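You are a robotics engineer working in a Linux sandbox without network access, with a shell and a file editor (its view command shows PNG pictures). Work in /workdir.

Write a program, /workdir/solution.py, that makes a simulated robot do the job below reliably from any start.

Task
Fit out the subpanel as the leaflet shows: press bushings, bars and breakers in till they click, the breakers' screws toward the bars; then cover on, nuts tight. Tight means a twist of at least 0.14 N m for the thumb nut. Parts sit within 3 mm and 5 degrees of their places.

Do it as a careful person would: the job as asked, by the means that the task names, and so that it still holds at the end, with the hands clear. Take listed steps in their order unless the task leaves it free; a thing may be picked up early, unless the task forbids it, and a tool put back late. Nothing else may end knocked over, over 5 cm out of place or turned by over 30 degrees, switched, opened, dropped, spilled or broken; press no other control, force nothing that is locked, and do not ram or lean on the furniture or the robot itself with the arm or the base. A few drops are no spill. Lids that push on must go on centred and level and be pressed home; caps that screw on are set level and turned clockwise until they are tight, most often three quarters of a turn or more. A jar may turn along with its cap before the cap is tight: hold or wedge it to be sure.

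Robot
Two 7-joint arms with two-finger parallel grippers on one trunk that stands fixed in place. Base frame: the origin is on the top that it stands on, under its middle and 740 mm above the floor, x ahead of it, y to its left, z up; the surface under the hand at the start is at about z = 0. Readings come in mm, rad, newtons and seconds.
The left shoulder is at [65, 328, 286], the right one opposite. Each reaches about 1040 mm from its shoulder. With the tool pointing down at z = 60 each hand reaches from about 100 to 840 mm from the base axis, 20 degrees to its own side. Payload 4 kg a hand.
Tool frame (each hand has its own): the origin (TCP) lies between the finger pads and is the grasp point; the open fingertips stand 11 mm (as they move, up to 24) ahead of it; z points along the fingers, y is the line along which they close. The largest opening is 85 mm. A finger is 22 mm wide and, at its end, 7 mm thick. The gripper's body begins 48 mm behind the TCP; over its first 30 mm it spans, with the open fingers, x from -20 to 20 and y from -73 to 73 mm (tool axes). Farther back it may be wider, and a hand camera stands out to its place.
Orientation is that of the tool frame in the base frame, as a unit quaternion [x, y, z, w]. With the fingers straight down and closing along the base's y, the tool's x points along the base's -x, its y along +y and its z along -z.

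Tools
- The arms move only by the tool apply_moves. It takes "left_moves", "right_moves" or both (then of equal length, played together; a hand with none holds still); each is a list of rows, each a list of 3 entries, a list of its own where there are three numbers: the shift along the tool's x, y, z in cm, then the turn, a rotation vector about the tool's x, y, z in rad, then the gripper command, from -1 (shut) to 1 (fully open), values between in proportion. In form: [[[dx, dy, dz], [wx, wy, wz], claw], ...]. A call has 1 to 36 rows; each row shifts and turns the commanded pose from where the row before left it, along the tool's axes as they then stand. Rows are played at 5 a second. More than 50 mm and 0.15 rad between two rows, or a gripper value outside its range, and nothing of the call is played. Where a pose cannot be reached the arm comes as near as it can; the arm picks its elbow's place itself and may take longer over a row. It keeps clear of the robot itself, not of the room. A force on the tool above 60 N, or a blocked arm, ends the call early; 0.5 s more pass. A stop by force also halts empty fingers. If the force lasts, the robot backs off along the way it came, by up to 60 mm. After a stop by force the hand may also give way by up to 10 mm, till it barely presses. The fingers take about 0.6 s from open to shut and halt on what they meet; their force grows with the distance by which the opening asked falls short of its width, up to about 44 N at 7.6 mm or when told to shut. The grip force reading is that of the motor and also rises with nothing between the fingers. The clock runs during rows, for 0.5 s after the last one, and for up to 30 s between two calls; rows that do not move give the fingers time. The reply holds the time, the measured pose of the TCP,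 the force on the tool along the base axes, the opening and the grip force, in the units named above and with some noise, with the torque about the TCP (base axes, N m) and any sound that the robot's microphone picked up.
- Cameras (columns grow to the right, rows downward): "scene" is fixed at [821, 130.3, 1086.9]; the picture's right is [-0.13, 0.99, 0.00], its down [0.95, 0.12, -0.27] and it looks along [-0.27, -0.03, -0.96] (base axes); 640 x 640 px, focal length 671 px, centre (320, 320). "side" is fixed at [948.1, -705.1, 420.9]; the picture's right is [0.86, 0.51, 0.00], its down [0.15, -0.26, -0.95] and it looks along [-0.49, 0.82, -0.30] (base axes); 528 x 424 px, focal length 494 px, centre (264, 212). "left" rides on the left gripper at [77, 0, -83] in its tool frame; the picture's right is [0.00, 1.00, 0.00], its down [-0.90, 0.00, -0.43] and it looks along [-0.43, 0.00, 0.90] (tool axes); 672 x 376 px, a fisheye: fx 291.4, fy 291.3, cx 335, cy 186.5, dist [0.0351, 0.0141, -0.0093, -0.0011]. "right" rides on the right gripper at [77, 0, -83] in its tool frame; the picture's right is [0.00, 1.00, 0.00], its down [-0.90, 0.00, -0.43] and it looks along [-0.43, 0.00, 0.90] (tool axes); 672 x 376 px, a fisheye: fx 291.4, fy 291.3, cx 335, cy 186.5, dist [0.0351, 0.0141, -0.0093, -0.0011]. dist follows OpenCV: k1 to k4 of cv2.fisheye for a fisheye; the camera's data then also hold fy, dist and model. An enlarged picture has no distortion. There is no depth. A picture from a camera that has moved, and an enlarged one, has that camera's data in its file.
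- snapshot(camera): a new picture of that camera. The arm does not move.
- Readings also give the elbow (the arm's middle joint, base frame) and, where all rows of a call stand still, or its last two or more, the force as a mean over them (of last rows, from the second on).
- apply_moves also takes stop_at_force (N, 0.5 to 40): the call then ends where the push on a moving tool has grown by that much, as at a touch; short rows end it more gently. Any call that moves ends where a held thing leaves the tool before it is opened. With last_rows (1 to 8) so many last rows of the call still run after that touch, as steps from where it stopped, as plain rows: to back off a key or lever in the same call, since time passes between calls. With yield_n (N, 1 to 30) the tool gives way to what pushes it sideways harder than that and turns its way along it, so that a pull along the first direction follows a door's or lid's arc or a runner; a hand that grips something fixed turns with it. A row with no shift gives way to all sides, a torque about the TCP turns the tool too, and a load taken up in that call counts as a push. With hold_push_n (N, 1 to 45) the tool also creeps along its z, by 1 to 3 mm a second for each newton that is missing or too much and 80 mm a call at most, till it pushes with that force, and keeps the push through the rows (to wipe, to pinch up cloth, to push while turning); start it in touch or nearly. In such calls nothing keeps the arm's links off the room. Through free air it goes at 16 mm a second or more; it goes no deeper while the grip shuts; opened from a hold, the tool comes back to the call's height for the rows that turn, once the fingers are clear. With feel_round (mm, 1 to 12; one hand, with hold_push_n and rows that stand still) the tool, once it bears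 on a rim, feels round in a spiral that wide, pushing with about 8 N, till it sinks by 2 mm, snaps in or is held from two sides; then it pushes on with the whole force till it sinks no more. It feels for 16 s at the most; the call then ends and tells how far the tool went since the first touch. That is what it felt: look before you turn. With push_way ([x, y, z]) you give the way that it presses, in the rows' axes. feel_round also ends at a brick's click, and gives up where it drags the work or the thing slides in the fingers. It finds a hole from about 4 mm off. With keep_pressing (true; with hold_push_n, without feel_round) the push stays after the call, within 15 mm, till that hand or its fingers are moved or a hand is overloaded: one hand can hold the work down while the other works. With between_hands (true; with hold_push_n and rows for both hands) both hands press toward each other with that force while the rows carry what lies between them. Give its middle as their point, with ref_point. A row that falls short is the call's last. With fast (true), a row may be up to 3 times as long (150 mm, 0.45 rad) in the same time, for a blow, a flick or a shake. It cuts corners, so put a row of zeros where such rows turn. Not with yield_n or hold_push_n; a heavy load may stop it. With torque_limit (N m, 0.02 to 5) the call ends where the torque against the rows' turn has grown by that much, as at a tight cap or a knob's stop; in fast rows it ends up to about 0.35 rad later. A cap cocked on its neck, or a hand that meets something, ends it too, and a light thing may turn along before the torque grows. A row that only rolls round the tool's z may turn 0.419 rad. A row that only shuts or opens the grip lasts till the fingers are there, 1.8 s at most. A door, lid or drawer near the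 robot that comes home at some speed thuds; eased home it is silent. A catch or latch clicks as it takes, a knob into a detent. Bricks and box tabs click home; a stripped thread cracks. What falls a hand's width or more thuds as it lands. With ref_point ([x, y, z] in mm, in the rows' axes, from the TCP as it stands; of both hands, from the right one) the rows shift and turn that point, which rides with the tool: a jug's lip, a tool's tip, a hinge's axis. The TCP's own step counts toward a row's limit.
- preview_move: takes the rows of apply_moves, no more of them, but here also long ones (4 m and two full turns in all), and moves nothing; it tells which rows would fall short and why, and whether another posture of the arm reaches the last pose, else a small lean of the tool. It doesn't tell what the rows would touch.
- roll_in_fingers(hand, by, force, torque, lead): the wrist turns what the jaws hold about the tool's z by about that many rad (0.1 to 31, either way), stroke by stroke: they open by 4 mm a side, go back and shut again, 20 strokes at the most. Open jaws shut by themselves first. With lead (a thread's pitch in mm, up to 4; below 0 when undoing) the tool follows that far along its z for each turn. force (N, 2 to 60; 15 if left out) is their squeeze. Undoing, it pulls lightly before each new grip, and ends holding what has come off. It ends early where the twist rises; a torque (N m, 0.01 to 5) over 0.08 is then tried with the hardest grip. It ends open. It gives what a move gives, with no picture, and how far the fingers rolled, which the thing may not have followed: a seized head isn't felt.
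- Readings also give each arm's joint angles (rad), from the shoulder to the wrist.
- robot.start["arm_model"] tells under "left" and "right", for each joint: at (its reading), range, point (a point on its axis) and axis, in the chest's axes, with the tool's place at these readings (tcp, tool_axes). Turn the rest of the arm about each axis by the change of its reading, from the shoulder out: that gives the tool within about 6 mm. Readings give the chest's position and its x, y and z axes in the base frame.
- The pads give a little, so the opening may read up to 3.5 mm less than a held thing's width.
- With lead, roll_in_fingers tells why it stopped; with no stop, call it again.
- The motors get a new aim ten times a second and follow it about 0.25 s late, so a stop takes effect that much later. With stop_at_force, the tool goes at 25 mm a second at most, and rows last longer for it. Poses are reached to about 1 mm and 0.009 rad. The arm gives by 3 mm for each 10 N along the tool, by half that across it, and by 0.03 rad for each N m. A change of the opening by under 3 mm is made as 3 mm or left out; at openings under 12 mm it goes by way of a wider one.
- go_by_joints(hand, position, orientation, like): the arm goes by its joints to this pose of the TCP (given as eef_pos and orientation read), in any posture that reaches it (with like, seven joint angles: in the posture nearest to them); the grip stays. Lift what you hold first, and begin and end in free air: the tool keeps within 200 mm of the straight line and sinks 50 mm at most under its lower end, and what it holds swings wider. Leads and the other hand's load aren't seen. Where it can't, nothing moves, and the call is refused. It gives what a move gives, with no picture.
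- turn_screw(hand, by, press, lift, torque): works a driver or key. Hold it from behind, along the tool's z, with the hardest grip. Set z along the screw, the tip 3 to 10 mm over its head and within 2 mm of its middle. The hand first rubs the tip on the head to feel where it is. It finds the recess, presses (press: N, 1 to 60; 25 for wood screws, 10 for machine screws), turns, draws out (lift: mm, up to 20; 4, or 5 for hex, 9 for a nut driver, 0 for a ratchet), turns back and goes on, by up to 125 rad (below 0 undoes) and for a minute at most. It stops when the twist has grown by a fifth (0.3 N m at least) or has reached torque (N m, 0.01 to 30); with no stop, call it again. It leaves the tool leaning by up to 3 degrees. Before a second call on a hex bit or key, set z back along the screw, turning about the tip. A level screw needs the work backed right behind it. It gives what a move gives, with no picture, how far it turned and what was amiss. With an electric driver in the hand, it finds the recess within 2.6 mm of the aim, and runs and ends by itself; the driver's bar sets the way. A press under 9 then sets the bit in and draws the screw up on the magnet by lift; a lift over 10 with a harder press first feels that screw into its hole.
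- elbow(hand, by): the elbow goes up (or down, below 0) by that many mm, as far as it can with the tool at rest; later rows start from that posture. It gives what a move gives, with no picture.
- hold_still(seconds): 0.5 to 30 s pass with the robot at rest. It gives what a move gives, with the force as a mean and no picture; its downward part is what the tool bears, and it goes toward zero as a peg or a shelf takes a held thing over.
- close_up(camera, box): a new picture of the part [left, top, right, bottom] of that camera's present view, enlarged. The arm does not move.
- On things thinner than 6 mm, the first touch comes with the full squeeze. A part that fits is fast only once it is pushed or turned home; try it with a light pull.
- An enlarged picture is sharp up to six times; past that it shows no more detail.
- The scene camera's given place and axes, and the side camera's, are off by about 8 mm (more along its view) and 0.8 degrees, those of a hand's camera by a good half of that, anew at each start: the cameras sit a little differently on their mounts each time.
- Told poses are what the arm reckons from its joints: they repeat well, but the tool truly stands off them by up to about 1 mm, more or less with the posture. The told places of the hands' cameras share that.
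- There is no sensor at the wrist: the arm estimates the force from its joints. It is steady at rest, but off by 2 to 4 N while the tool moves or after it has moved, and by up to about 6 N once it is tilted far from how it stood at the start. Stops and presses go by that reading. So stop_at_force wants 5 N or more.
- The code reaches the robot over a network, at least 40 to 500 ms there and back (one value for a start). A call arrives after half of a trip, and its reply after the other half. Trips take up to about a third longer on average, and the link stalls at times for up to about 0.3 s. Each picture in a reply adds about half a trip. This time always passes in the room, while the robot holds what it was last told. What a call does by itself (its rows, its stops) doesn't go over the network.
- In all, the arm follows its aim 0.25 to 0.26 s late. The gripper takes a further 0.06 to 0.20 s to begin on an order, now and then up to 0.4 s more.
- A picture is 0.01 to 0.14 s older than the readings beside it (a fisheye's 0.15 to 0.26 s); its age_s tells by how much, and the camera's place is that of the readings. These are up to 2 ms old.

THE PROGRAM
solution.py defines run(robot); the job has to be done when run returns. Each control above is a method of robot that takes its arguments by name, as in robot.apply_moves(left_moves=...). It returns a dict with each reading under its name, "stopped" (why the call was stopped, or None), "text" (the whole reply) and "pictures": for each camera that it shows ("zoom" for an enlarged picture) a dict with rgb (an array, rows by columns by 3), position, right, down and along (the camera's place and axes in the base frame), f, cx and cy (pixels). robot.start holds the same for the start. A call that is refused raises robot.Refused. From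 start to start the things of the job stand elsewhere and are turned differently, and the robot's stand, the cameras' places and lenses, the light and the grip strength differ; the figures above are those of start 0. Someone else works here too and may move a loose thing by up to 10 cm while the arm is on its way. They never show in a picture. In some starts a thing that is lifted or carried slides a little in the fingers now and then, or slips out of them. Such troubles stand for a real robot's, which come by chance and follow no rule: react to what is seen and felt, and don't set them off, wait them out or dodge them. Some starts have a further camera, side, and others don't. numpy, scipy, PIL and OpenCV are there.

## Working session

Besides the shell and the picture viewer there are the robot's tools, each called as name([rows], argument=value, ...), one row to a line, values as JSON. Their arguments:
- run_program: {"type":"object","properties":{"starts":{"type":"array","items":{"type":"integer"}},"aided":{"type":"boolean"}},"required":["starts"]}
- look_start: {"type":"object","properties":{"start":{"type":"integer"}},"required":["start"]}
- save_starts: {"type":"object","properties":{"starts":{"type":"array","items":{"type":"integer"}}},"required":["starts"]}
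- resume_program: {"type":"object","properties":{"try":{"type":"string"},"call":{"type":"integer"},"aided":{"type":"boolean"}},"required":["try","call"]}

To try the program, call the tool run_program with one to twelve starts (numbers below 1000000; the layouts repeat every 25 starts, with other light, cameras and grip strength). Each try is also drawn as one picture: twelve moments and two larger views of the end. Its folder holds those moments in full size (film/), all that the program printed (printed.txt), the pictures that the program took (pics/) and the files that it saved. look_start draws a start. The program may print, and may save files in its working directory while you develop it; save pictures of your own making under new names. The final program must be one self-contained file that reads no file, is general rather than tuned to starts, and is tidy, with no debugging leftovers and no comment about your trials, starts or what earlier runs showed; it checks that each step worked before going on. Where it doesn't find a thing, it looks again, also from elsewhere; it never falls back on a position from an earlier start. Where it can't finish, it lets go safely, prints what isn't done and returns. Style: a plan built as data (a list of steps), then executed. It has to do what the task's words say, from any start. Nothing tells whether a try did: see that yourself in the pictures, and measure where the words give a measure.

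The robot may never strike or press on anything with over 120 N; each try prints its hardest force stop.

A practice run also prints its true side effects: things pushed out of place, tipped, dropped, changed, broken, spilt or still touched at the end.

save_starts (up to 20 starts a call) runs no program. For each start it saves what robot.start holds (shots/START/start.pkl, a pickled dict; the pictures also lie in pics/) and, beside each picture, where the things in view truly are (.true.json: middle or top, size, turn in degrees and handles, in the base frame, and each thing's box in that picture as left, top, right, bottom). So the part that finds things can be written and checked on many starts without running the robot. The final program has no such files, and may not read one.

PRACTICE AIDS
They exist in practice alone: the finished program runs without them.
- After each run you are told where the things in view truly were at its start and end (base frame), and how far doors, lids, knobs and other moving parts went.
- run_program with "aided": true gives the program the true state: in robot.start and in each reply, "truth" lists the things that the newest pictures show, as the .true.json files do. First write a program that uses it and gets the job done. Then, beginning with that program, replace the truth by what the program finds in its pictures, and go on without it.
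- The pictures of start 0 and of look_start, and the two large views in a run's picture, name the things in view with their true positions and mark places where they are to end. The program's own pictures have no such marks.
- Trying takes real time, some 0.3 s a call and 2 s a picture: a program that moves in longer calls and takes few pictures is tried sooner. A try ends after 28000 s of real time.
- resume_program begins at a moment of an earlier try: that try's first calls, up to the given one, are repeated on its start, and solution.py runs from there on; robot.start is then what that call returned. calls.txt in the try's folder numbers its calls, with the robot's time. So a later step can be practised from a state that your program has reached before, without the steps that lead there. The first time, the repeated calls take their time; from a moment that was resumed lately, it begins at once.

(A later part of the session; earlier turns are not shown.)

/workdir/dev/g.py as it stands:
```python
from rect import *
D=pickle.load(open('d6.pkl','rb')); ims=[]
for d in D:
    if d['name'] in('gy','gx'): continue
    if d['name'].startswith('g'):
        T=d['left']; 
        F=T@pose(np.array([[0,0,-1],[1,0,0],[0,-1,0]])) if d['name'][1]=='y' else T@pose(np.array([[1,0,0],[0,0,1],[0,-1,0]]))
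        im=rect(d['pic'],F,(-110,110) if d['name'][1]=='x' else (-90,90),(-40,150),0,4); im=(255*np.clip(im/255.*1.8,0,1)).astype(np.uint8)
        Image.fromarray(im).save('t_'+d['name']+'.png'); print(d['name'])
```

```bash
cd /workdir; cat dev/src/c_vision.py; cat dev/base.py
```

```text
# ---------------------------------------------------------------- fitting shapes to pictures

class View:
    """One pinhole picture.  `mounts` holds the correction of each camera's told place."""

    def __init__(self, camera, picture, mounts, screens=()):
        self.camera, self.mounts, self.screens = camera, mounts, list(screens)
        self.told = pose(picture["position"], np.c_[picture["right"], picture["down"], picture["along"]])
        self.told[:3, :3] = turn(turn_of(self.told))
        self.focal, self.centre = float(picture["f"]), np.array([picture["cx"], picture["cy"]], float) - 0.5
        self.rgb = picture["rgb"]
        self.size = np.array(self.rgb.shape[1::-1])
        self.tones = cv2.GaussianBlur(np.log(self.rgb.astype(np.float32) + 40), (0, 0), 0.8)

    @property
    def frame(self):
        return self.told @ self.mounts[self.camera]

    def project(self, points):
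        local = carry(inverse(self.frame), points)
        depth = np.maximum(local[..., 2], 1.0)
        return self.centre + self.focal * local[..., :2] / depth[..., None], depth

    def ground(self, pixels, height):
        frame = self.frame
        rays = np.c_[(np.atleast_2d(pixels) - self.centre) / self.focal, np.ones(len(np.atleast_2d(pixels)))]
        rays = rays @ frame[:3, :3].T
        return frame[:3, 3] + rays * ((height - frame[2, 3]) / rays[:, 2:])

    def shows(self, points, others=(), border=4):
        pixels, _ = self.project(points)
        seen = ((pixels > border) & (pixels < self.size - 1 - border)).all(1)
        eye = self.frame[:3, 3]
        for shape, frame, margin in self.screens + list(others):
            index = np.flatnonzero(seen)
            seen[index] = ~shape.hides(frame, eye, points[index], margin)
        return seen


def sample(image, pixels):
    grid = pixels.reshape(len(pixels), -1, 2).astype(np.float32)
    values = cv2.remap(image, grid, None, cv2.INTER_LINEAR, borderMode=cv2.BORDER_REPLICATE)
    return values.reshape(pixels.shape[:-1] + image.shape[2:])


def visible_edges(view, shape, frame, others=()):
    """Indices of the edge samples that the view can show."""
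    sight = unit(carry(inverse(frame), view.frame[:3, 3]) - shape.points)
    left, right = (shape.left * sight).sum(1), (shape.right * sight).sum(1)
    facing = np.where(shape.smooth, left * right < 0, np.maximum(left, right) > 0.03)
    index = np.flatnonzero(facing & (np.abs((shape.tangents * sight).sum(1)) < 0.95))
    return index[view.shows(carry(frame, shape.points[index]), [(shape, frame, 0.0), *others])]


def match_edges(view, shape, frame, index, reach):
    """Looks across each sample for the picture's edge, `reach` mm at most to either side.

    Gives the points, the direction in which each is measured, its offset in mm and its strength.
    """
    points = carry(frame, shape.points[index])
    pixels, depth = view.project(points)
    along = unit(view.project(points + 0.1 * shape.tangents[index] @ frame[:3, :3].T)[0] - pixels)
    across = along[:, ::-1] * [-1, 1]
    scale = view.focal / np.median(depth)
    span = max(reach * scale, 1.5)
    steps = np.arange(-int(span) - 3, int(span) + 4)
    width = max(1.0, 0.7 * scale) * np.array([-1, 0, 1])
    grid = (pixels[:, None, None] + steps[:, None, None] * across[:, None, None]
            + width[:, None] * along[:, None, None])
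    profile = sample(view.tones, grid).mean(2)
    slope = np.linalg.norm(profile[:, 2:] - profile[:, :-2], axis=2)
    before, middle, after = slope[:, :-2], slope[:, 1:-1], slope[:, 2:]
    offsets = steps[2:-2] + np.clip((after - before) / (4 * middle - 2 * after - 2 * before + 1e-6), -0.5, 0.5)
    strength = np.where((middle >= before) & (middle > after), middle ** 2 / (middle ** 2 + 0.08 ** 2), 0)
    best = np.arange(len(index)), (strength * np.exp(-2 * (offsets / span) ** 2)).argmax(1)
    local = np.c_[across, -(across * (pixels - view.centre)).sum(1) / view.focal]
    return points, local @ view.frame[:3, :3].T, offsets[best] * depth / view.focal, strength[best]


def weights(offsets, strength, reach):
    return strength / (1 + (offsets / (0.4 * reach)) ** 2) ** 2


def nudged(frame, pivot, step):
    return pose(pivot + step[:3]) @ spin(step[3:]) @ pose(-pivot) @ frame
import time
import numpy as np
import cv2
from scipy.spatial.transform import Rotation as Rot

def pose(R=None,p=(0,0,0)):
    T=np.eye(4)
    if R is not None: T[:3,:3]=R
    T[:3,3]=p
    return T
def rv(v): return Rot.from_rotvec(v).as_matrix()
def down(p,yaw=0,pitch=0,roll=0):
    return pose(rv([0,0,np.radians(yaw)])@np.diag([-1.,1,-1])@rv([0,np.radians(pitch),0])@rv([np.radians(roll),0,0]),p)
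class B:
    def __init__(s,robot):
        s.r=robot; s.last=robot.start; s.claw={'left':1,'right':1}
    def T(s,h): return pose(Rot.from_quat(s.last[h+'_orientation']).as_matrix(),s.last[h+'_eef_pos'])
    def call(s,name,show=False,**k):
        t=time.time()
        r=getattr(s.r,name)(**k)
        if 'left_eef_pos' in r: s.last=r
        print(name,'%.1fs'%(time.time()-t),list(r.get('pictures',{})),r.get('stopped'))
        if show: print(r['text'])
        return r
    def rows(s,A,Bb,claw,step=40,astep=.14):
        d=Bb[:3,3]-A[:3,3]; w=Rot.from_matrix(A[:3,:3].T@Bb[:3,:3]).as_rotvec()
        n=int(max(1,np.ceil(np.linalg.norm(d)/step),np.ceil(np.linalg.norm(w)/astep)))
        out=[]
        for i in range(n):
            R=A[:3,:3]@rv(w*i/n)
            out.append([list(R.T@d/n/10),list(w/n),claw])
        return out
    def line(s,h,T,claw=None,step=40,show=False,**k):
        if claw is not None: s.claw[h]=claw
        rows=s.rows(s.T(h),T,s.claw[h],step)
        for i in range(0,len(rows),36):
            r=s.call('apply_moves',show,**{h+'_moves':rows[i:i+36]},**k)
        E=np.linalg.inv(T)@s.T(h)
        print('   err',np.round(s.T(h)[:3,3]-T[:3,3],2),np.round(np.degrees(Rot.from_matrix(E[:3,:3]).as_rotvec()),2),s.last[h+'_joint angles'],'F',s.last[h+'_contact_force'],s.last[h+'_grip_width'])
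        return r
    def joints(s,h,T,like=None,show=False):
        k={} if like is None else {'like':list(like)}
        r=s.call('go_by_joints',show,hand=h,position=list(T[:3,3]),orientation=list(Rot.from_matrix(T[:3,:3]).as_quat()),**k)
        E=np.linalg.inv(T)@s.T(h)
        print('   err',np.round(s.T(h)[:3,3]-T[:3,3],2),np.round(np.degrees(Rot.from_matrix(E[:3,:3]).as_rotvec()),2),s.last[h+'_joint angles'])
        return r
    def zoom(s,cam,box): return s.call('close_up',camera=cam,box=[int(b) for b in box])
import pickle
DATA=[]
def proj(p,X):
    d=np.asarray(X,float)-p['position']
    c=np.stack([d@p['right'],d@p['down'],d@p['along']],-1)
    if p.get('model')=='fisheye':
        r=np.hypot(c[...,0],c[...,1]); th=np.arctan2(r,c[...,2]); k=p['dist']
        td=th*(1+k[0]*th**2+k[1]*th**4+k[2]*th**6+k[3]*th**8)
        return np.stack([p['cx']+p['f']*td*c[...,0]/r,p['cy']+p['fy']*td*c[...,1]/r],-1)
    return np.stack([p['cx']+p['f']*c[...,0]/c[...,2],p['cy']+p['f']*c[...,1]/c[...,2]],-1)
def shot(b,name,cam,X,rad):
    p=dict(b.r.start['pictures'][cam])
    if cam in('left','right'):
        T=b.T(cam); p['position']=T[:3,:3]@[77,0,-83]+T[:3,3]; p['right']=T[:3,1]; p['down']=T[:3,:3]@[-.9026,0,-.4305]; p['along']=T[:3,:3]@[-.4305,0,.9026]
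    u=proj(p,X); h=rad*p['f']/np.linalg.norm(np.array(X)-p['position'])
    H,W=p['rgb'].shape[:2]
    r=b.zoom(cam,[max(0,u[0]-h),max(0,u[1]-h),min(W,u[0]+h),min(H,u[1]+h)])
    DATA.append(dict(name=name,cam=cam,pic=r['pictures']['zoom'],left=b.T('left'),right=b.T('right'),w=(b.last['left_grip_width'],b.last['right_grip_width'])))
    pickle.dump(DATA,open('data.pkl','wb'))
def aim(X,yaw,dist,pitch=0):
    T=down([0,0,0],yaw,pitch); a=T[:3,:3]@[-.4305,0,.9026]
    T[:3,3]=np.array(X)-a*dist-T[:3,:3]@[77,0,-83]
    return T
class Kin:
    def __init__(s,start,h):
        m=start['arm_model'][h]; c=np.array(start['chest position'])
        s.at=np.array(m['at']); s.lim=np.array(m['range']); s.ax=np.array(m['axis']); s.ax/=np.linalg.norm(s.ax,axis=1)[:,None]; s.pt=np.array(m['point'])+c
        s.A=np.zeros((7,4,4))
        for i in range(7):
            K=np.cross(np.eye(3),s.ax[i]); s.A[i,:3,:3]=K; s.A[i,:3,3]=-K@s.pt[i]
        s.B=s.A@s.A; s.T0=pose(np.array(m['tool_axes']).T,np.array(m['tcp'])+c)
    def fk(s,q):
        d=(np.asarray(q)-s.at)[:,None,None]; E=np.eye(4)+np.sin(d)*s.A+(1-np.cos(d))*s.B
        for i in range(1,7): E[i]=E[i-1]@E[i]
        return E[6]@s.T0,(E[:,:3,:3]@s.pt[...,None])[...,0]+E[:,:3,3],(E[:,:3,:3]@s.ax[...,None])[...,0]
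    def ik(s,G,q,rest=None):
        q=np.array(q,float)
        for k in range(80):
            C,P,A=s.fk(q); J=np.vstack([np.cross(A,C[:3,3]-P).T/1000,A.T])
            e=np.r_[(G[:3,3]-C[:3,3])/1000,Rot.from_matrix(G[:3,:3]@C[:3,:3].T).as_rotvec()]
            Ji=J.T@np.linalg.inv(J@J.T+1e-5*np.eye(6)); d=Ji@e
            if k<60: d+=(np.eye(7)-Ji@J)@(np.array([0,0,-q[2],0,0,0,0])*.5)
            q+=d*min(1,.4/np.abs(d).max())
        return (q+np.pi)%(2*np.pi)-np.pi
def goj(b,h,T):
    k=Kin(b.r.start,h); q=k.ik(T,[0,.5,0,1.6,0,1,0]); print('want',q.round(3))
    try: b.joints(h,T,like=q)
    except b.r.Refused as e: print('REFUSED',e)
```

```bash
cd /workdir; cat dev/fitdims.py; cat dev/fbox.py; cat dev/fparts.py; cat dev/fparts2.py
```

```text
import pickle,json,sys
from PIL import Image
for f in ('a_geom','c_vision'): exec(open(f'src/{f}.py').read())
def finger(w):
    s=Shape(); tip=np.sqrt(57.5**2-(37-(85.4-w)/2)**2)-33
    for g in (1,-1):
        a,b=sorted((g*w/2,g*(w/2+13))); s.block(-11,11,a,b,tip-38,tip,edges=False)
        a,b=sorted((g*(w/2-5),g*(w/2+32))); s.block(-20,20,a,b,tip-80,tip-38,edges=False)
    return s.done()
def load(files,mounts,names=None):
    V={}
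    for f in files:
        for d in pickle.load(open(f,'rb')):
            sc=[(finger(85),d[d['cam']],6)] if d['cam'] in('left','right') else []
            V[d['name']]=View(d['cam'],d['pic'],mounts,sc)
    return V
def draw(v,shape,frame,others=(),up=1,gam=.6):
    im=(255*(cv2.resize(v.rgb,None,fx=up,fy=up,interpolation=cv2.INTER_CUBIC)/255.)**gam).astype(np.uint8)
    i=visible_edges(v,shape,frame,others); uv=v.project(carry(frame,shape.points[i]))[0]
    for u in (uv+.5)*up-.5: cv2.circle(im,tuple(np.round(u*16).astype(int)),12,(255,0,0),-1,cv2.LINE_AA,4)
    return im
def fitdims(build,dims,free,items,mounts,cams,reaches,viewerr=0.4,fixpose=None):
    """items: list of [frame, views]"""
    names=list(free); per={id(v):np.zeros(6) for it in items for v in it[1]}; told={id(v):v.told.copy() for it in items for v in it[1]}
    keys=list(per); d0=dict(dims)
    for reach in reaches:
        sh=build(dims); dP=[(build({**dims,n:dims[n]+1e-3}).points-sh.points)/1e-3 for n in names]
        nd=len(names); N=nd+6*len(items)+6*len(cams)+6*len(keys); H=np.zeros((N,N)); g=np.zeros(N); rs=[]
        for k,it in enumerate(items):
            F=it[0]
            for v in it[1]:
                i=visible_edges(v,sh,F); P,m,o,s=match_edges(v,sh,F,i,reach); w=weights(o,s,reach)*.2/.3**2
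                J=np.zeros((len(i),N))
                for a in range(nd): J[:,a]=(dP[a][i]@F[:3,:3].T*m).sum(1)
                J[:,nd+6*k:nd+6*k+6]=np.c_[m,np.cross(P-F[:3,3],m)]
                C=v.frame; Jc=-np.c_[m@C[:3,:3],np.cross(P-C[:3,3],m)@C[:3,:3]]
                if v.camera in cams: a=nd+6*len(items)+6*cams.index(v.camera); J[:,a:a+6]=Jc
                a=N-6*len(keys)+6*keys.index(id(v)); J[:,a:a+6]=Jc
                H+=J.T@(J*w[:,None]); g+=J.T@(w*o); rs.append(np.sqrt((w*o*o).sum()/w.sum()))
        pr=np.r_[np.full(nd,.3),np.tile(fixpose if fixpose is not None else np.r_[[.01]*3,[10]*3],len(items)),np.tile([.05]*3+[1e4]*3,len(cams)),np.tile([1/viewerr**2]*3+[1/(viewerr/400)**2]*3,len(keys))]
        x0=np.r_[np.zeros(N-6*len(keys)),np.concatenate([per[k] for k in keys])]
        x=np.linalg.solve(H+np.diag(pr),g-pr*x0)
        for a,n in enumerate(names): dims[n]+=x[a]
        for k,it in enumerate(items):
            it[0]=nudged(it[0],it[0][:3,3],x[nd+6*k:nd+6*k+6])
        for k,c in enumerate(cams):
            a=nd+6*len(items)+6*k; mounts[c]=mounts[c]@pose(x[a:a+3],turn(x[a+3:a+6]))
        for v in {id(v):v for it in items for v in it[1]}.values():
            a=N-6*len(keys)+6*keys.index(id(v)); per[id(v)]+=x[a:a+6]; e=per[id(v)]; v.told=told[id(v)]@pose(e[:3],turn(e[3:]))
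    print({n:round(float(dims[n]),2) for n in names}); print('rms',np.round(rs,2))
    for it in items: print(it[0][:3,3].round(2),(turn_of(it[0])/DEG).round(2))
    for c in cams: print(c,mounts[c][:3,3].round(2),(turn_of(mounts[c])*1000).round(1))
    print('per view',np.round([np.linalg.norm(per[k][:3]) for k in keys],2))
from fitdims import *
mounts={'left':pose([6.85,1.85,-4.02],turn([-.008,0,-.0066]))@pose([0,2,4]),'scene':pose([1.8,-1.4,7],turn([.002,.011,.0016])),'right':np.eye(4),'side':np.eye(4)}
mounts=pickle.load(open('m1.pkl','rb'))
V=load(['d5.pkl','d6.pkl'],mounts)
d=dict(pitch=25.4,zl=11,tw=5,t0=15,t1=31,lw=9.7,l0=-7.5,l1=10,wx=125,wy=100,ix=122,iy=97,zw=55,zf=5,hr=11,hx=-15,hp=60,hy=69,px=107.5,py=82,pw=7,zp=55,plx=107.5,ply=39.5,nx=-30,gx=70,by=-68,nl=45.5,gl=31.5,bw=10.5,zh=10,sr=2.5,zs=69,cy=1.5)
def build(d,level=2):
    s=Shape(2.5); g=type('g',(),d)
    for k in range(8):
        x=(k-3.5)*g.pitch; s.outline(rectangle(x-g.tw,x+g.tw,g.t0,g.t1,g.zl)).outline(rectangle(x-g.lw,x+g.lw,g.l0,g.l1,g.zl))
    s.outline(rectangle(-g.wx,g.wx,-g.wy,g.wy,g.zw)).outline(rectangle(-g.ix,g.ix,-g.iy,g.iy,g.zw))
    for sg in(1,-1):
        s.block(*sorted((sg*g.ix,sg*g.wx)),-g.wy,g.wy,0,g.zw,edges=False); s.block(-g.wx,g.wx,*sorted((sg*g.iy,sg*g.wy)),0,g.zw,edges=False)
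        if level>0:
            s.block(sg*g.px-g.pw,sg*g.px+g.pw,sg*g.py-g.pw,sg*g.py+g.pw,g.zf,g.zp); s.drum(sg*g.px,sg*g.py,g.sr,g.zp,g.zs,above=.8,foot=False)
    if level>0:
        s.outline(rectangle(-g.ix,g.ix,-g.iy,g.iy,g.zf))
        for k in(-1,0,1): s.outline(circle(g.hx+k*g.hp,g.hy,g.hr,g.zf))
        s.block(-g.plx,g.plx,g.cy-g.ply,g.cy+g.ply,g.zf,g.zl)
        s.block(g.nx-g.nl,g.nx+g.nl,g.by-g.bw,g.by+g.bw,g.zf,g.zh); s.block(g.gx-g.gl,g.gx+g.gl,g.by-g.bw,g.by+g.bw,g.zf,g.zh)
    return s.done()
vs=[V[n] for n in('box0','box2','box3','box5','box6','boxa0','boxb0','boxa3','boxb3','scenebox')]
items=[[pose([435,50,14],turn(Z*np.pi/2)),vs]]
fix=np.array([.01,.01,1e4,1e9,1e9,10])
fitdims(lambda d:build(d,0),d,'pitch zl tw t0 t1 lw l0 l1 zw'.split(),items,mounts,['left','scene'],[3,3,2,2,1.5],fixpose=fix,viewerr=.3)
fitdims(build,d,[k for k in d if k not in('wx','wy')],items,mounts,['left','scene'],[3,3,2,2,1.5,1.5,1,1,.7,.7],fixpose=fix)
pickle.dump((mounts,d,items[0][0],{n:v.told for n,v in V.items()}),open('boxfit.pkl','wb'))
Image.fromarray(np.hstack([draw(V[n],build(d),items[0][0],up=1.5) for n in('box2','boxa0')])).save('a.png')
from fitdims import *
mounts,d,Tb,told=pickle.load(open('boxfit.pkl','rb'))
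V=load(['d5.pkl','d6.pkl'],mounts)
for n in V: V[n].told=told[n]
def hold(d):
    s=Shape(2.5); g=type('g',(),d)
    for x,l in((g.nx,g.nl),(g.gx,g.gl)):
        s.block(x-l-g.t,x+l+g.t,g.by-g.bw-g.t,g.by+g.bw+g.t,6,g.zh,edges=False); s.solids.pop()
        s.outline(rectangle(x-l,x+l,g.by-g.bw,g.by+g.bw,6)); s.outline(rectangle(x-l-g.t,x+l+g.t,g.by-g.bw-g.t,g.by+g.bw+g.t,6))
        s.outline(rectangle(x-l-g.t,x+l+g.t,g.by-g.bw-g.t,g.by+g.bw+g.t,g.zh))
        for sg in(1,-1):
            s.block(x-l-g.t,x+l+g.t,*sorted((g.by+sg*g.bw,g.by+sg*(g.bw+g.t))),6,g.zh-.8,edges=False)
            s.block(*sorted((x+sg*l,x+sg*(l+g.t))),g.by-g.bw,g.by+g.bw,6,g.zh-.8,edges=False)
    return s.done()
h=dict(nx=-30,gx=70,nl=42.6,gl=28.6,by=-68,bw=7.6,t=3,zh=11)
items=[[Tb,[V[n] for n in('box0','box2','box3','box5','box6','boxa0','boxa3')]]]
fitdims(hold,h,list(h),items,mounts,[],[1.5,1.5,1,1,.7,.7],viewerr=.02,fixpose=np.full(6,1e9))
ims=[draw(V['boxa3'],hold(h),Tb)]
def brk(d,W=12.5):
    s=Shape(2); g=type('g',(),d); w=g.w+W-12.5
    s.block(-w+g.fx,w-g.fx,-g.l+g.fy,g.l-g.fy,0,g.zf,below=g.fb).block(-w,w,-g.l,g.l,g.zf,g.zb).block(-w+g.nx,w-g.nx,-g.nl,g.nl,g.zb,g.zn,above=g.nb)
    s.block(-w+g.tx,w-g.tx,g.t0,g.t1,g.zn,g.zt)
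    for x in ([0] if W<20 else [-12.7,12.7]):
        s.drum(x,g.sy,g.sr,g.zb,g.zs,foot=False)
        s.outline(np.array([[x-g.qw,-g.l-.2,g.q0],[x+g.qw,-g.l-.2,g.q0],[x+g.qw,-g.l-.2,g.q1],[x-g.qw,-g.l-.2,g.q1]]),-Y)
    return s.done()
b=dict(w=12.4,l=36,fx=1.5,fy=1.5,zf=8,fb=1.4,zb=44,nx=0,nl=22,zn=58,nb=1.4,tx=7.5,t0=1.8,t1=11,zt=65,sy=-29,sr=5,zs=45,qw=5,q0=20,q1=35)
up=lambda p:pose(p,turn(Z*np.pi/2))
def lying(c,yaw,side): return pose(c,turn(Z*yaw*DEG)@turn(Y*side*np.pi/2))@pose([0,0,-32.5])
best=None
for yaw,side in product(range(-31,329,90),(1,-1)):
    F=lying([496,467,12.4],yaw,side); t=carry(F,[0,6,62]); u=V['lying'].project(t)[0]
    if np.hypot(*(u-[453,336]))<25: print(yaw,side); best=F
items=[[best,[V['lying'],V['lying2']]],[up([513.5,220,14]),[V['wh90'],V['up180']]],[up([513.5,275,14]),[V['up180']]]]
fitdims(brk,b,[],items,mounts,[],[4,3,3,2,2],viewerr=.1)
fitdims(brk,b,[k for k in b if k not in('l',)],items,mounts,[],[2,2,1.5,1.5,1,1,.7,.7])
ims+=[draw(V['lying'],brk(b),items[0][0]),draw(V['wh90'],brk(b),items[1][0])]
items=[[up([388.5,355,14]),[V['dbl90'],V['dbl180']]]]; b2=dict(b)
fitdims(lambda d:brk(d,25.2),b2,['w','tx','nx'],items,mounts,[],[3,3,2,2,1.5,1,1])
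ims.append(draw(V['dbl180'],brk(b2,25.2),items[0][0]))
def bar(d,L=28,n=6):
    s=Shape(2); g=type('g',(),d)
    s.block(-L,L,-g.w,g.w,0,g.zb,below=g.fb).block(-L+g.e,L-g.e,-g.tw,g.tw,g.zb,g.zt)
    for k in range(n):
        x=(k-(n-1)/2)*g.p; s.drum(x,0,g.sr,g.zt,g.zs,foot=False)
        for sg in(1,-1): c=circle(x,g.hz,g.hr,sg*(g.tw+.1),8); s.outline(c[:,[0,2,1]],sg*Y)
    return s.done()
g=dict(w=7,zb=9,fb=1.4,e=2,tw=6,zt=20,p=8.3,sr=2.6,zs=21,hz=14.5,hr=2)
for yaw,side in product((-142,38),(1,-1)):
    F=pose([646.5,372,21],turn(Z*yaw*DEG)@turn(X*side*94*DEG))@pose([0,0,-10.5])
    u=V['gbar90'].project(carry(F,[0,0,18]))[0]
    if u[1]>290: best=F; print(yaw,side,u)
items=[[best,[V['gbar90'],V['gbar0']]]]
fitdims(bar,g,[],items,mounts,[],[4,3,3,2,2],viewerr=.1)
fitdims(bar,g,list(g),items,mounts,[],[2,2,1.5,1,1,.7,.7])
ims.append(draw(V['gbar0'],bar(g),items[0][0]))
items=[[up([608.5,255,14]),[V['nbar90'],V['nbar180'],V['nbar0']]]]; g2=dict(g)
fitdims(lambda d:bar(d,42,9),g2,['p','e','sr'],items,mounts,[],[3,2,1.5,1,1,.7,.7])
ims.append(draw(V['nbar0'],bar(g2,42,9),items[0][0]))
Image.fromarray(np.vstack([np.hstack(ims[:3]),np.hstack(ims[3:])])).save('a.png')
src=open('fparts.py').read()
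exec(src[:src.index('def hold')]); exec(src[src.index('def brk'):src.index('b=dict(w=12.4')])
b=dict(w=12.4,l=36,fx=1.2,fy=1.2,zf=7,fb=1.4,zb=44,nx=0,nl=22,zn=58,nb=1.4,tx=7.4,t0=2.4,t1=10.8,zt=65.3,sy=-29,sr=5.2,zs=44.6,qw=5.1,q0=20,q1=34.7)
F=pose([523.2,451,9.96],turn(np.array([-23.95,-86.49,-24.91])*DEG))
items=[[F,[V['lying'],V['lying2']]]]
fitdims(brk,b,[],items,mounts,[],[1,1,.7])
fitdims(brk,b,['fx','fy','zf','fb'],items,mounts,[],[1,.7,.7,.5,.5])
ims=[draw(V['lying2'],brk(b),items[0][0])]
def bush(d):
    s=Shape(2); g=type('g',(),d); s.drum(0,0,g.r0,0,g.z0).drum(0,0,g.r,g.z0,16,above=g.c); s.outline(circle(0,0,g.ri,16)); s.outline(circle(0,0,g.ri-g.ci,16-g.ci)); return s.done()
u=dict(r0=10.5,z0=5,r=14,c=1,ri=8.3,ci=1.3)
items=[[pose([608.5,10,14]),[V['bush']]]]
lev=np.array([.01,.01,1e4,1e9,1e9,1e9])
c=V['bush'].ground([[268,333]],30)[0]; items[0][0]=pose([c[0],c[1],14])
fitdims(bush,u,['r','c','ri','ci','z0'],items,mounts,[],[2,1.5,1,.7,.5],fixpose=lev); ims.append(draw(V['bush'],bush(u),items[0][0]))
def nut(d):
    s=Shape(2); g=type('g',(),d); s.drum(0,0,g.r,0,g.z,above=g.c); s.outline(circle(0,0,g.ri,g.z,12)); return s.done()
u=dict(r=10.3,z=11,c=.3,ri=3.6)
c=V['nut'].ground([[257,325]],25)[0]; items=[[pose([c[0],c[1],14]),[V['nut']]]]
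fitdims(nut,u,['r','ri','c'],items,mounts,[],[2,1.5,1,.7,.5],fixpose=lev); ims.append(draw(V['nut'],nut(u),items[0][0]))
def cov(d):
    s=Shape(4); g=type('g',(),d); s.block(-125,125,-100,100,0,2); s.outline(rectangle(-g.wx,g.wx,g.cy-g.wy,g.cy+g.wy,2))
    for sg in(1,-1):
        s.block(-g.hl,g.hl,sg*g.hy-g.hw,sg*g.hy+g.hw,2,g.hz,above=1.2); s.outline(circle(sg*g.px,sg*g.py,g.pr,2,10))
    return s.done()
u=dict(wx=103,wy=23.5,cy=0,hl=30,hy=55,hw=6,hz=20,px=108,py=82,pr=4)
F=pose([455,-202,26],turn(Z*np.pi))
mounts['scene']=pickle.load(open('m1.pkl','rb'))['scene']
from scipy.optimize import minimize
for nm in('cover0','cover90'):
    items=[[F,[V[nm]]]]
    fitdims(cov,u,[],items,mounts,[],[12,12,8,8,5,5,3,3,2],viewerr=.01)
    fitdims(cov,u,list(u),items,mounts,[],[3,3,2,2,1.5,1,1],viewerr=.01)
    ims.append(draw(V[nm],cov(u),items[0][0])); F=items[0][0]
ims.append(ims[0]*0)
Image.fromarray(np.vstack([np.hstack(ims[:3]),np.hstack(ims[3:])])).save('a.png')
```

View /workdir/start0/pics/000_scene.png

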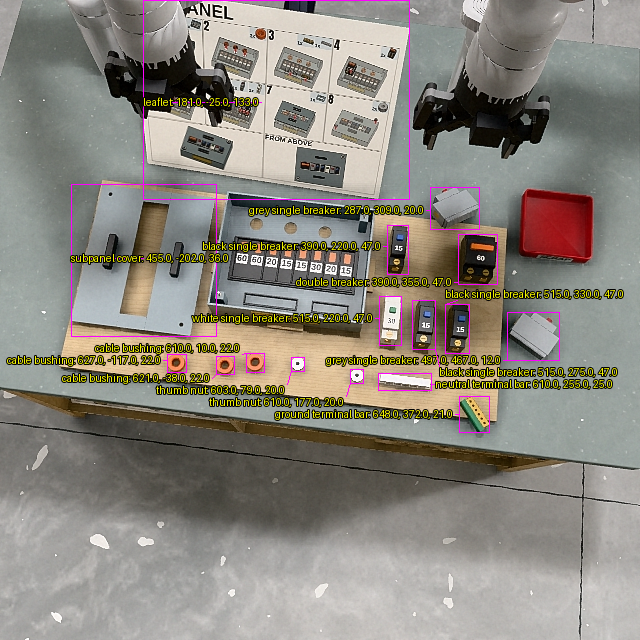

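View /workdir/dev/m0.png

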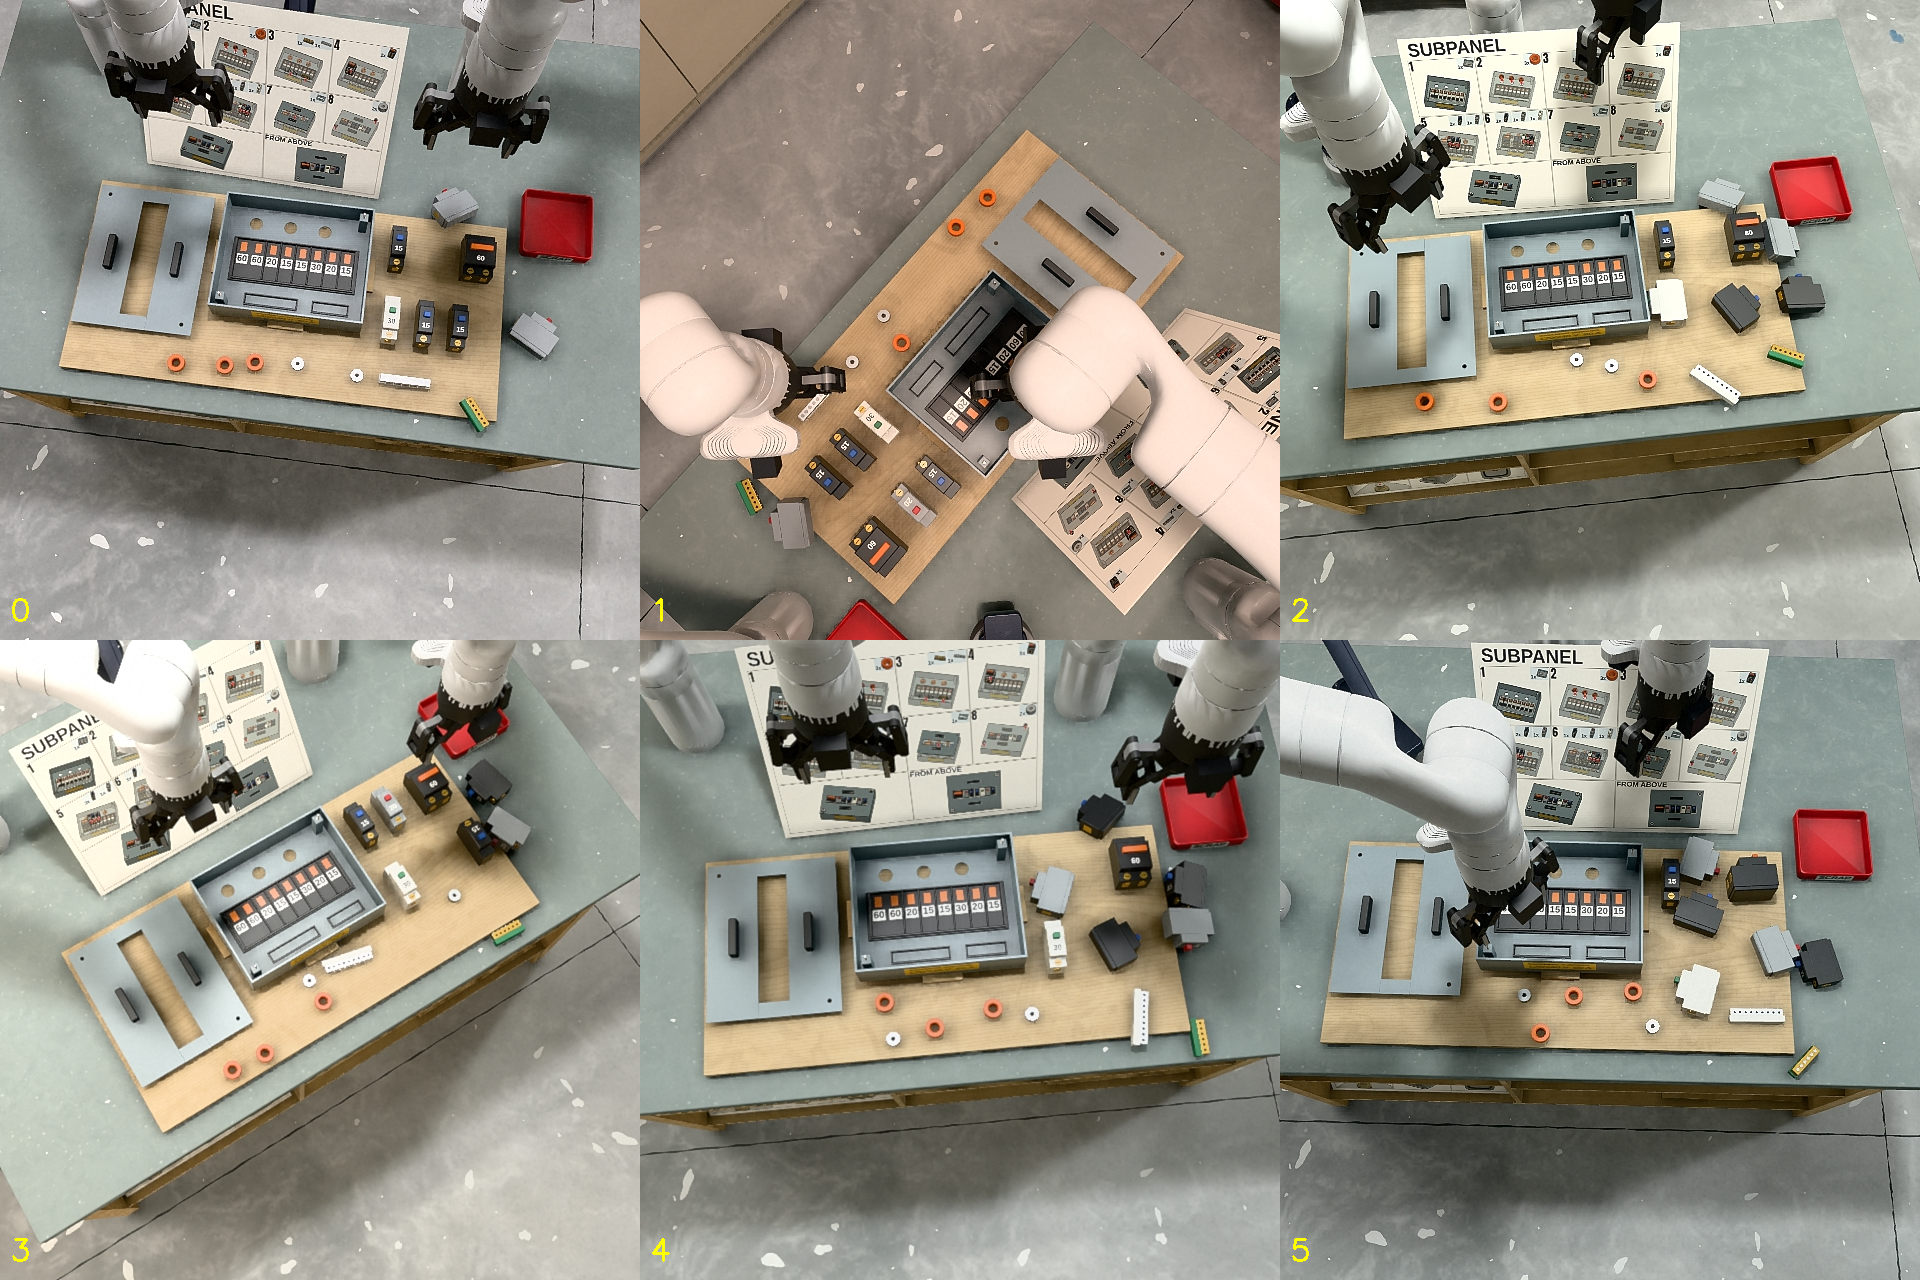

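```bash
cd /workdir; ls shots/0/pics; cat shots/0/pics/*scene*.true.json | head -c 3500; cat dev/tr.py; cat solution.py; ls runs/006_start0; cat runs/006_start0/calls.txt | head -20
```

```text
000_left.json
000_left.png
000_left.true.json
000_right.json
000_right.png
000_right.true.json
000_scene.json
000_scene.png
000_scene.true.json
000_side.json
000_side.png
000_side.true.json
{"time_s": 0.0, "things": [{"name": "subpanel cover", "centre": [455.0, -202.0, 36.0], "size": [250.0, 200.0, 20.0], "yaw": 180.0, "tilt": 0, "foot_top_z": [26.0, 46.0], "box": [71, 184, 216, 336]}, {"name": "cable bushing", "centre": [627.0, -117.0, 22.0], "size": [28.0, 28.0, 16.0], "yaw": 78.0, "tilt": 0, "foot_top_z": [14.0, 30.0], "box": [167, 354, 186, 372]}, {"name": "cable bushing", "centre": [610.0, 10.0, 22.0], "size": [28.0, 28.0, 16.0], "yaw": 90.0, "tilt": 0, "foot_top_z": [14.0, 30.0], "box": [246, 353, 264, 372]}, {"name": "cable bushing", "centre": [621.0, -38.0, 22.0], "size": [28.0, 28.0, 16.0], "yaw": 8.0, "tilt": 0, "foot_top_z": [14.0, 30.0], "box": [216, 356, 234, 374]}, {"name": "neutral terminal bar", "centre": [610.0, 255.0, 25.0], "size": [84.0, 14.0, 21.0], "yaw": 90.0, "tilt": 0, "foot_top_z": [14.0, 35.0], "box": [378, 373, 431, 390]}, {"name": "ground terminal bar", "centre": [648.0, 372.0, 21.0], "size": [56.0, 14.0, 21.0], "yaw": -142.0, "tilt": 94, "foot_top_z": [13.0, 29.0], "box": [459, 396, 489, 432]}, {"name": "double breaker", "centre": [390.0, 355.0, 47.0], "size": [50.0, 72.0, 65.0], "yaw": 90.0, "tilt": 0, "foot_top_z": [14.0, 79.0], "box": [458, 234, 497, 284]}, {"name": "grey single breaker", "centre": [287.0, 309.0, 20.0], "size": [25.0, 72.0, 65.0], "yaw": 180.0, "tilt": 101, "foot_top_z": [-4.0, 43.0], "box": [430, 187, 479, 229]}, {"name": "black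 single breaker", "centre": [515.0, 330.0, 47.0], "size": [25.0, 72.0, 65.0], "yaw": 90.0, "tilt": 0, "foot_top_z": [14.0, 79.0], "box": [445, 304, 469, 353]}, {"name": "black single breaker", "centre": [390.0, 220.0, 47.0], "size": [25.0, 72.0, 65.0], "yaw": 90.0, "tilt": 0, "foot_top_z": [14.0, 79.0], "box": [387, 225, 408, 274]}, {"name": "white single breaker", "centre": [515.0, 220.0, 47.0], "size": [25.0, 72.0, 65.0], "yaw": 90.0, "tilt": 0, "foot_top_z": [14.0, 79.0], "box": [379, 296, 401, 345]}, {"name": "grey single breaker", "centre": [497.0, 467.0, 12.0], "size": [25.0, 72.0, 65.0], "yaw": -31.0, "tilt": 90, "foot_top_z": [0.0, 25.0], "box": [507, 312, 559, 360]}, {"name": "black single breaker", "centre": [515.0, 275.0, 47.0], "size": [25.0, 72.0, 65.0], "yaw": 90.0, "tilt": 0, "foot_top_z": [14.0, 79.0], "box": [412, 300, 435, 349]}, {"name": "thumb nut", "centre": [603.0, 79.0, 20.0], "size": [21.0, 20.0, 11.0], "yaw": -168.0, "tilt": 0, "foot_top_z": [14.0, 25.0], "box": [291, 357, 304, 371]}, {"name": "thumb nut", "centre": [610.0, 177.0, 20.0], "size": [21.0, 20.0, 11.0], "yaw": 90.0, "tilt": 0, "foot_top_z": [14.0, 25.0], "box": [350, 369, 363, 383]}, {"name": "leaflet", "centre": [181.0, -25.0, 133.0], "size": [420.0, 193.0, 265.0], "yaw": 88.0, "tilt": 0, "foot_top_z": [0.0, 265.0], "box": [143, 0, 409, 199]}]}import json,glob
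for i in range(25):
    th={}
    for f in sorted(glob.glob(f'shots/{i}/pics/*.true.json')):
        for t in json.load(open(f))['things']:
            th[(t['name'],tuple(t['centre']))]=t
    print('==',i,len(th))
    for k in sorted(th):
        t=th[k]
        if 'bushing' in t['name'] or 'nut' in t['name']:
            if t['tilt']!=0: print('   TILT',t)
            continue
        if t['name']=='leaflet': continue
        if t['tilt']==0 and 'breaker' in t['name']: continue
        print('  ',t['name'][:12],[int(c) for c in t['centre']],int(t['yaw']),t['tilt'],[int(c) for c in t['foot_top_z']],{a:b for a,b in t.items() if a not in('name','centre','size','yaw','tilt','foot_top_z','box')} or '')
import time
import numpy as np
import cv2
from scipy.spatial.transform import Rotation as Rot

def pose(R=None,p=(0,0,0)):
    T=np.eye(4)
    if R is not None: T[:3,:3]=R
    T[:3,3]=p
    return T
def rv(v): return Rot.from_rotvec(v).as_matrix()
def down(p,yaw=0,pitch=0,roll=0):
    return pose(rv([0,0,np.radians(yaw)])@np.diag([-1.,1,-1])@rv([0,np.radians(pitch),0])@rv([np.radians(roll),0,0]),p)
class B:
    def __init__(s,robot):
        s.r=robot; s.last=robot.start; s.claw={'left':1,'right':1}
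    def T(s,h): return pose(Rot.from_quat(s.last[h+'_orientation']).as_matrix(),s.last[h+'_eef_pos'])
    def call(s,name,show=False,**k):
        t=time.time()
        r=getattr(s.r,name)(**k)
        if 'left_eef_pos' in r: s.last=r
        print(name,'%.1fs'%(time.time()-t),list(r.get('pictures',{})),r.get('stopped'))
        if show: print(r['text'])
        return r
    def rows(s,A,Bb,claw,step=40,astep=.14):
        d=Bb[:3,3]-A[:3,3]; w=Rot.from_matrix(A[:3,:3].T@Bb[:3,:3]).as_rotvec()
        n=int(max(1,np.ceil(np.linalg.norm(d)/step),np.ceil(np.linalg.norm(w)/astep)))
        out=[]
        for i in range(n):
            R=A[:3,:3]@rv(w*i/n)
            out.append([list(R.T@d/n/10),list(w/n),claw])
        return out
    def line(s,h,T,claw=None,step=40,show=False,**k):
        if claw is not None: s.claw[h]=claw
        rows=s.rows(s.T(h),T,s.claw[h],step)
        for i in range(0,len(rows),36):
            r=s.call('apply_moves',show,**{h+'_moves':rows[i:i+36]},**k)
        E=np.linalg.inv(T)@s.T(h)
        print('   err',np.round(s.T(h)[:3,3]-T[:3,3],2),np.round(np.degrees(Rot.from_matrix(E[:3,:3]).as_rotvec()),2),s.last[h+'_joint angles'],'F',s.last[h+'_contact_force'],s.last[h+'_grip_width'])
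        return r
    def joints(s,h,T,like=None,show=False):
        k={} if like is None else {'like':list(like)}
        r=s.call('go_by_joints',show,hand=h,position=list(T[:3,3]),orientation=list(Rot.from_matrix(T[:3,:3]).as_quat()),**k)
        E=np.linalg.inv(T)@s.T(h)
        print('   err',np.round(s.T(h)[:3,3]-T[:3,3],2),np.round(np.degrees(Rot.from_matrix(E[:3,:3]).as_rotvec()),2),s.last[h+'_joint angles'])
        return r
    def zoom(s,cam,box): return s.call('close_up',camera=cam,box=[int(b) for b in box])
import pickle
DATA=[]
def proj(p,X):
    d=np.asarray(X,float)-p['position']
    c=np.stack([d@p['right'],d@p['down'],d@p['along']],-1)
    if p.get('model')=='fisheye':
        r=np.hypot(c[...,0],c[...,1]); th=np.arctan2(r,c[...,2]); k=p['dist']
        td=th*(1+k[0]*th**2+k[1]*th**4+k[2]*th**6+k[3]*th**8)
        return np.stack([p['cx']+p['f']*td*c[...,0]/r,p['cy']+p['fy']*td*c[...,1]/r],-1)
    return np.stack([p['cx']+p['f']*c[...,0]/c[...,2],p['cy']+p['f']*c[...,1]/c[...,2]],-1)
def shot(b,name,cam,X,rad):
    p=dict(b.r.start['pictures'][cam])
    if cam in('left','right'):
        T=b.T(cam); p['position']=T[:3,:3]@[77,0,-83]+T[:3,3]; p['right']=T[:3,1]; p['down']=T[:3,:3]@[-.9026,0,-.4305]; p['along']=T[:3,:3]@[-.4305,0,.9026]
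    u=proj(p,X); h=rad*p['f']/np.linalg.norm(np.array(X)-p['position'])
    H,W=p['rgb'].shape[:2]
    r=b.zoom(cam,[max(0,u[0]-h),max(0,u[1]-h),min(W,u[0]+h),min(H,u[1]+h)])
    DATA.append(dict(name=name,cam=cam,pic=r['pictures']['zoom'],left=b.T('left'),right=b.T('right'),w=(b.last['left_grip_width'],b.last['right_grip_width'])))
    pickle.dump(DATA,open('data.pkl','wb'))
def aim(X,yaw,dist,pitch=0):
    T=down([0,0,0],yaw,pitch); a=T[:3,:3]@[-.4305,0,.9026]
    T[:3,3]=np.array(X)-a*dist-T[:3,:3]@[77,0,-83]
    return T
class Kin:
    def __init__(s,start,h):
        m=start['arm_model'][h]; c=np.array(start['chest position'])
        s.at=np.array(m['at']); s.lim=np.array(m['range']); s.ax=np.array(m['axis']); s.ax/=np.linalg.norm(s.ax,axis=1)[:,None]; s.pt=np.array(m['point'])+c
        s.A=np.zeros((7,4,4))
        for i in range(7):
            K=np.cross(np.eye(3),s.ax[i]); s.A[i,:3,:3]=K; s.A[i,:3,3]=-K@s.pt[i]
        s.B=s.A@s.A; s.T0=pose(np.array(m['tool_axes']).T,np.array(m['tcp'])+c)
    def fk(s,q):
        d=(np.asarray(q)-s.at)[:,None,None]; E=np.eye(4)+np.sin(d)*s.A+(1-np.cos(d))*s.B
        for i in range(1,7): E[i]=E[i-1]@E[i]
        return E[6]@s.T0,(E[:,:3,:3]@s.pt[...,None])[...,0]+E[:,:3,3],(E[:,:3,:3]@s.ax[...,None])[...,0]
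    def ik(s,G,q,rest=None):
        q=np.array(q,float)
        for k in range(80):
            C,P,A=s.fk(q); J=np.vstack([np.cross(A,C[:3,3]-P).T/1000,A.T])
            e=np.r_[(G[:3,3]-C[:3,3])/1000,Rot.from_matrix(G[:3,:3]@C[:3,:3].T).as_rotvec()]
            Ji=J.T@np.linalg.inv(J@J.T+1e-5*np.eye(6)); d=Ji@e
            if k<60: d+=(np.eye(7)-Ji@J)@(np.array([0,0,-q[2],0,0,0,0])*.5)
            q+=d*min(1,.4/np.abs(d).max())
        return (q+np.pi)%(2*np.pi)-np.pi
def goj(b,h,T):
    k=Kin(b.r.start,h); q=k.ik(T,[0,.5,0,1.6,0,1,0]); print('want',q.round(3))
    try: b.joints(h,T,like=q)
    except b.r.Refused as e: print('REFUSED',e)
def run(robot):
    b=B(robot)
    goj(b,'right',down([300,-560,330],-90))
    goj(b,'left',down([600,-120,350],121))
    shot(b,'gy','side',[600,-120,480],200)
    shot(b,'gy85','side',[600,-120,395],85)
    for c in (.1,-.4,-.75):
        b.call('apply_moves',left_moves=[[[0,0,0],[0,0,0],c]]); b.claw['left']=c
        shot(b,'gy%d'%b.last['left_grip_width'],'side',[600,-120,395],85); print(b.last['left_grip_width'],b.last['time_s'])
    b.line('left',down([600,-120,350],211),claw=1)
    shot(b,'gx','side',[600,-120,480],200)
    shot(b,'gxz','side',[600,-120,410],110)
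    for i,(yaw,pitch,X) in enumerate([(180,0,[435,50,30]),(180,-30,[435,50,30]),(135,25,[435,50,30]),(90,0,[435,50,30]),(90,-40,[435,50,30]),(45,10,[435,50,30]),(250,0,[435,50,30])]):
        goj(b,'left',aim(X,yaw,300,pitch))
        shot(b,'box%d'%i,'left',X,150)
        if i in(0,1,3,4):
            shot(b,'boxa%d'%i,'left',[480,-20,30],65)
            shot(b,'boxb%d'%i,'left',[380,120,30],65)
    b.call('elbow',True,hand='left',by=-60); print(b.last['left_joint angles'])
    c=np.array([480,0,300.])
    TL=pose(rv([np.radians(-45),0,0])@down([0,0,0],90)[:3,:3],c); print(TL.round(2))
    TR=pose(rv([np.radians(45),0,0])@down([0,0,0],90)[:3,:3],c); TR[:3,3]-=TR[:3,2]*(50+60); print(TR.round(2))
    b.claw['left']=.7
    goj(b,'left',TL); goj(b,'right',TR)
    b.call('preview_move',True,right_moves=[[[0,0,1],[0,0,0],1]]*12)
    TR[:3,3]+=TR[:3,2]*60
    b.line('right',TR,claw=.3,step=20,show=True)
    shot(b,'hand','side',c,200)
    shot(b,'hand2','scene',c,200)
    b.call('snapshot',camera='right')
    print('.'*3000)
calls.txt
data.pkl
film
film.png
pics
printed.txt
solution.py
1 3.7 s go_by_joints
2 4.1 s close_up
3 4.4 s close_up
4 5.8 s apply_moves
5 6.0 s close_up
6 7.4 s apply_moves
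7 7.6 s close_up
8 8.8 s apply_moves
9 9.1 s close_up
10 12.1 s apply_moves
11 12.3 s close_up
12 12.6 s close_up
13 24.1 s go_by_joints
14 24.4 s close_up
15 24.7 s close_up
16 25.0 s close_up
17 25.6 s close_up
18 25.9 s close_up
19 26.3 s close_up
20 30.1 s go_by_joints
```

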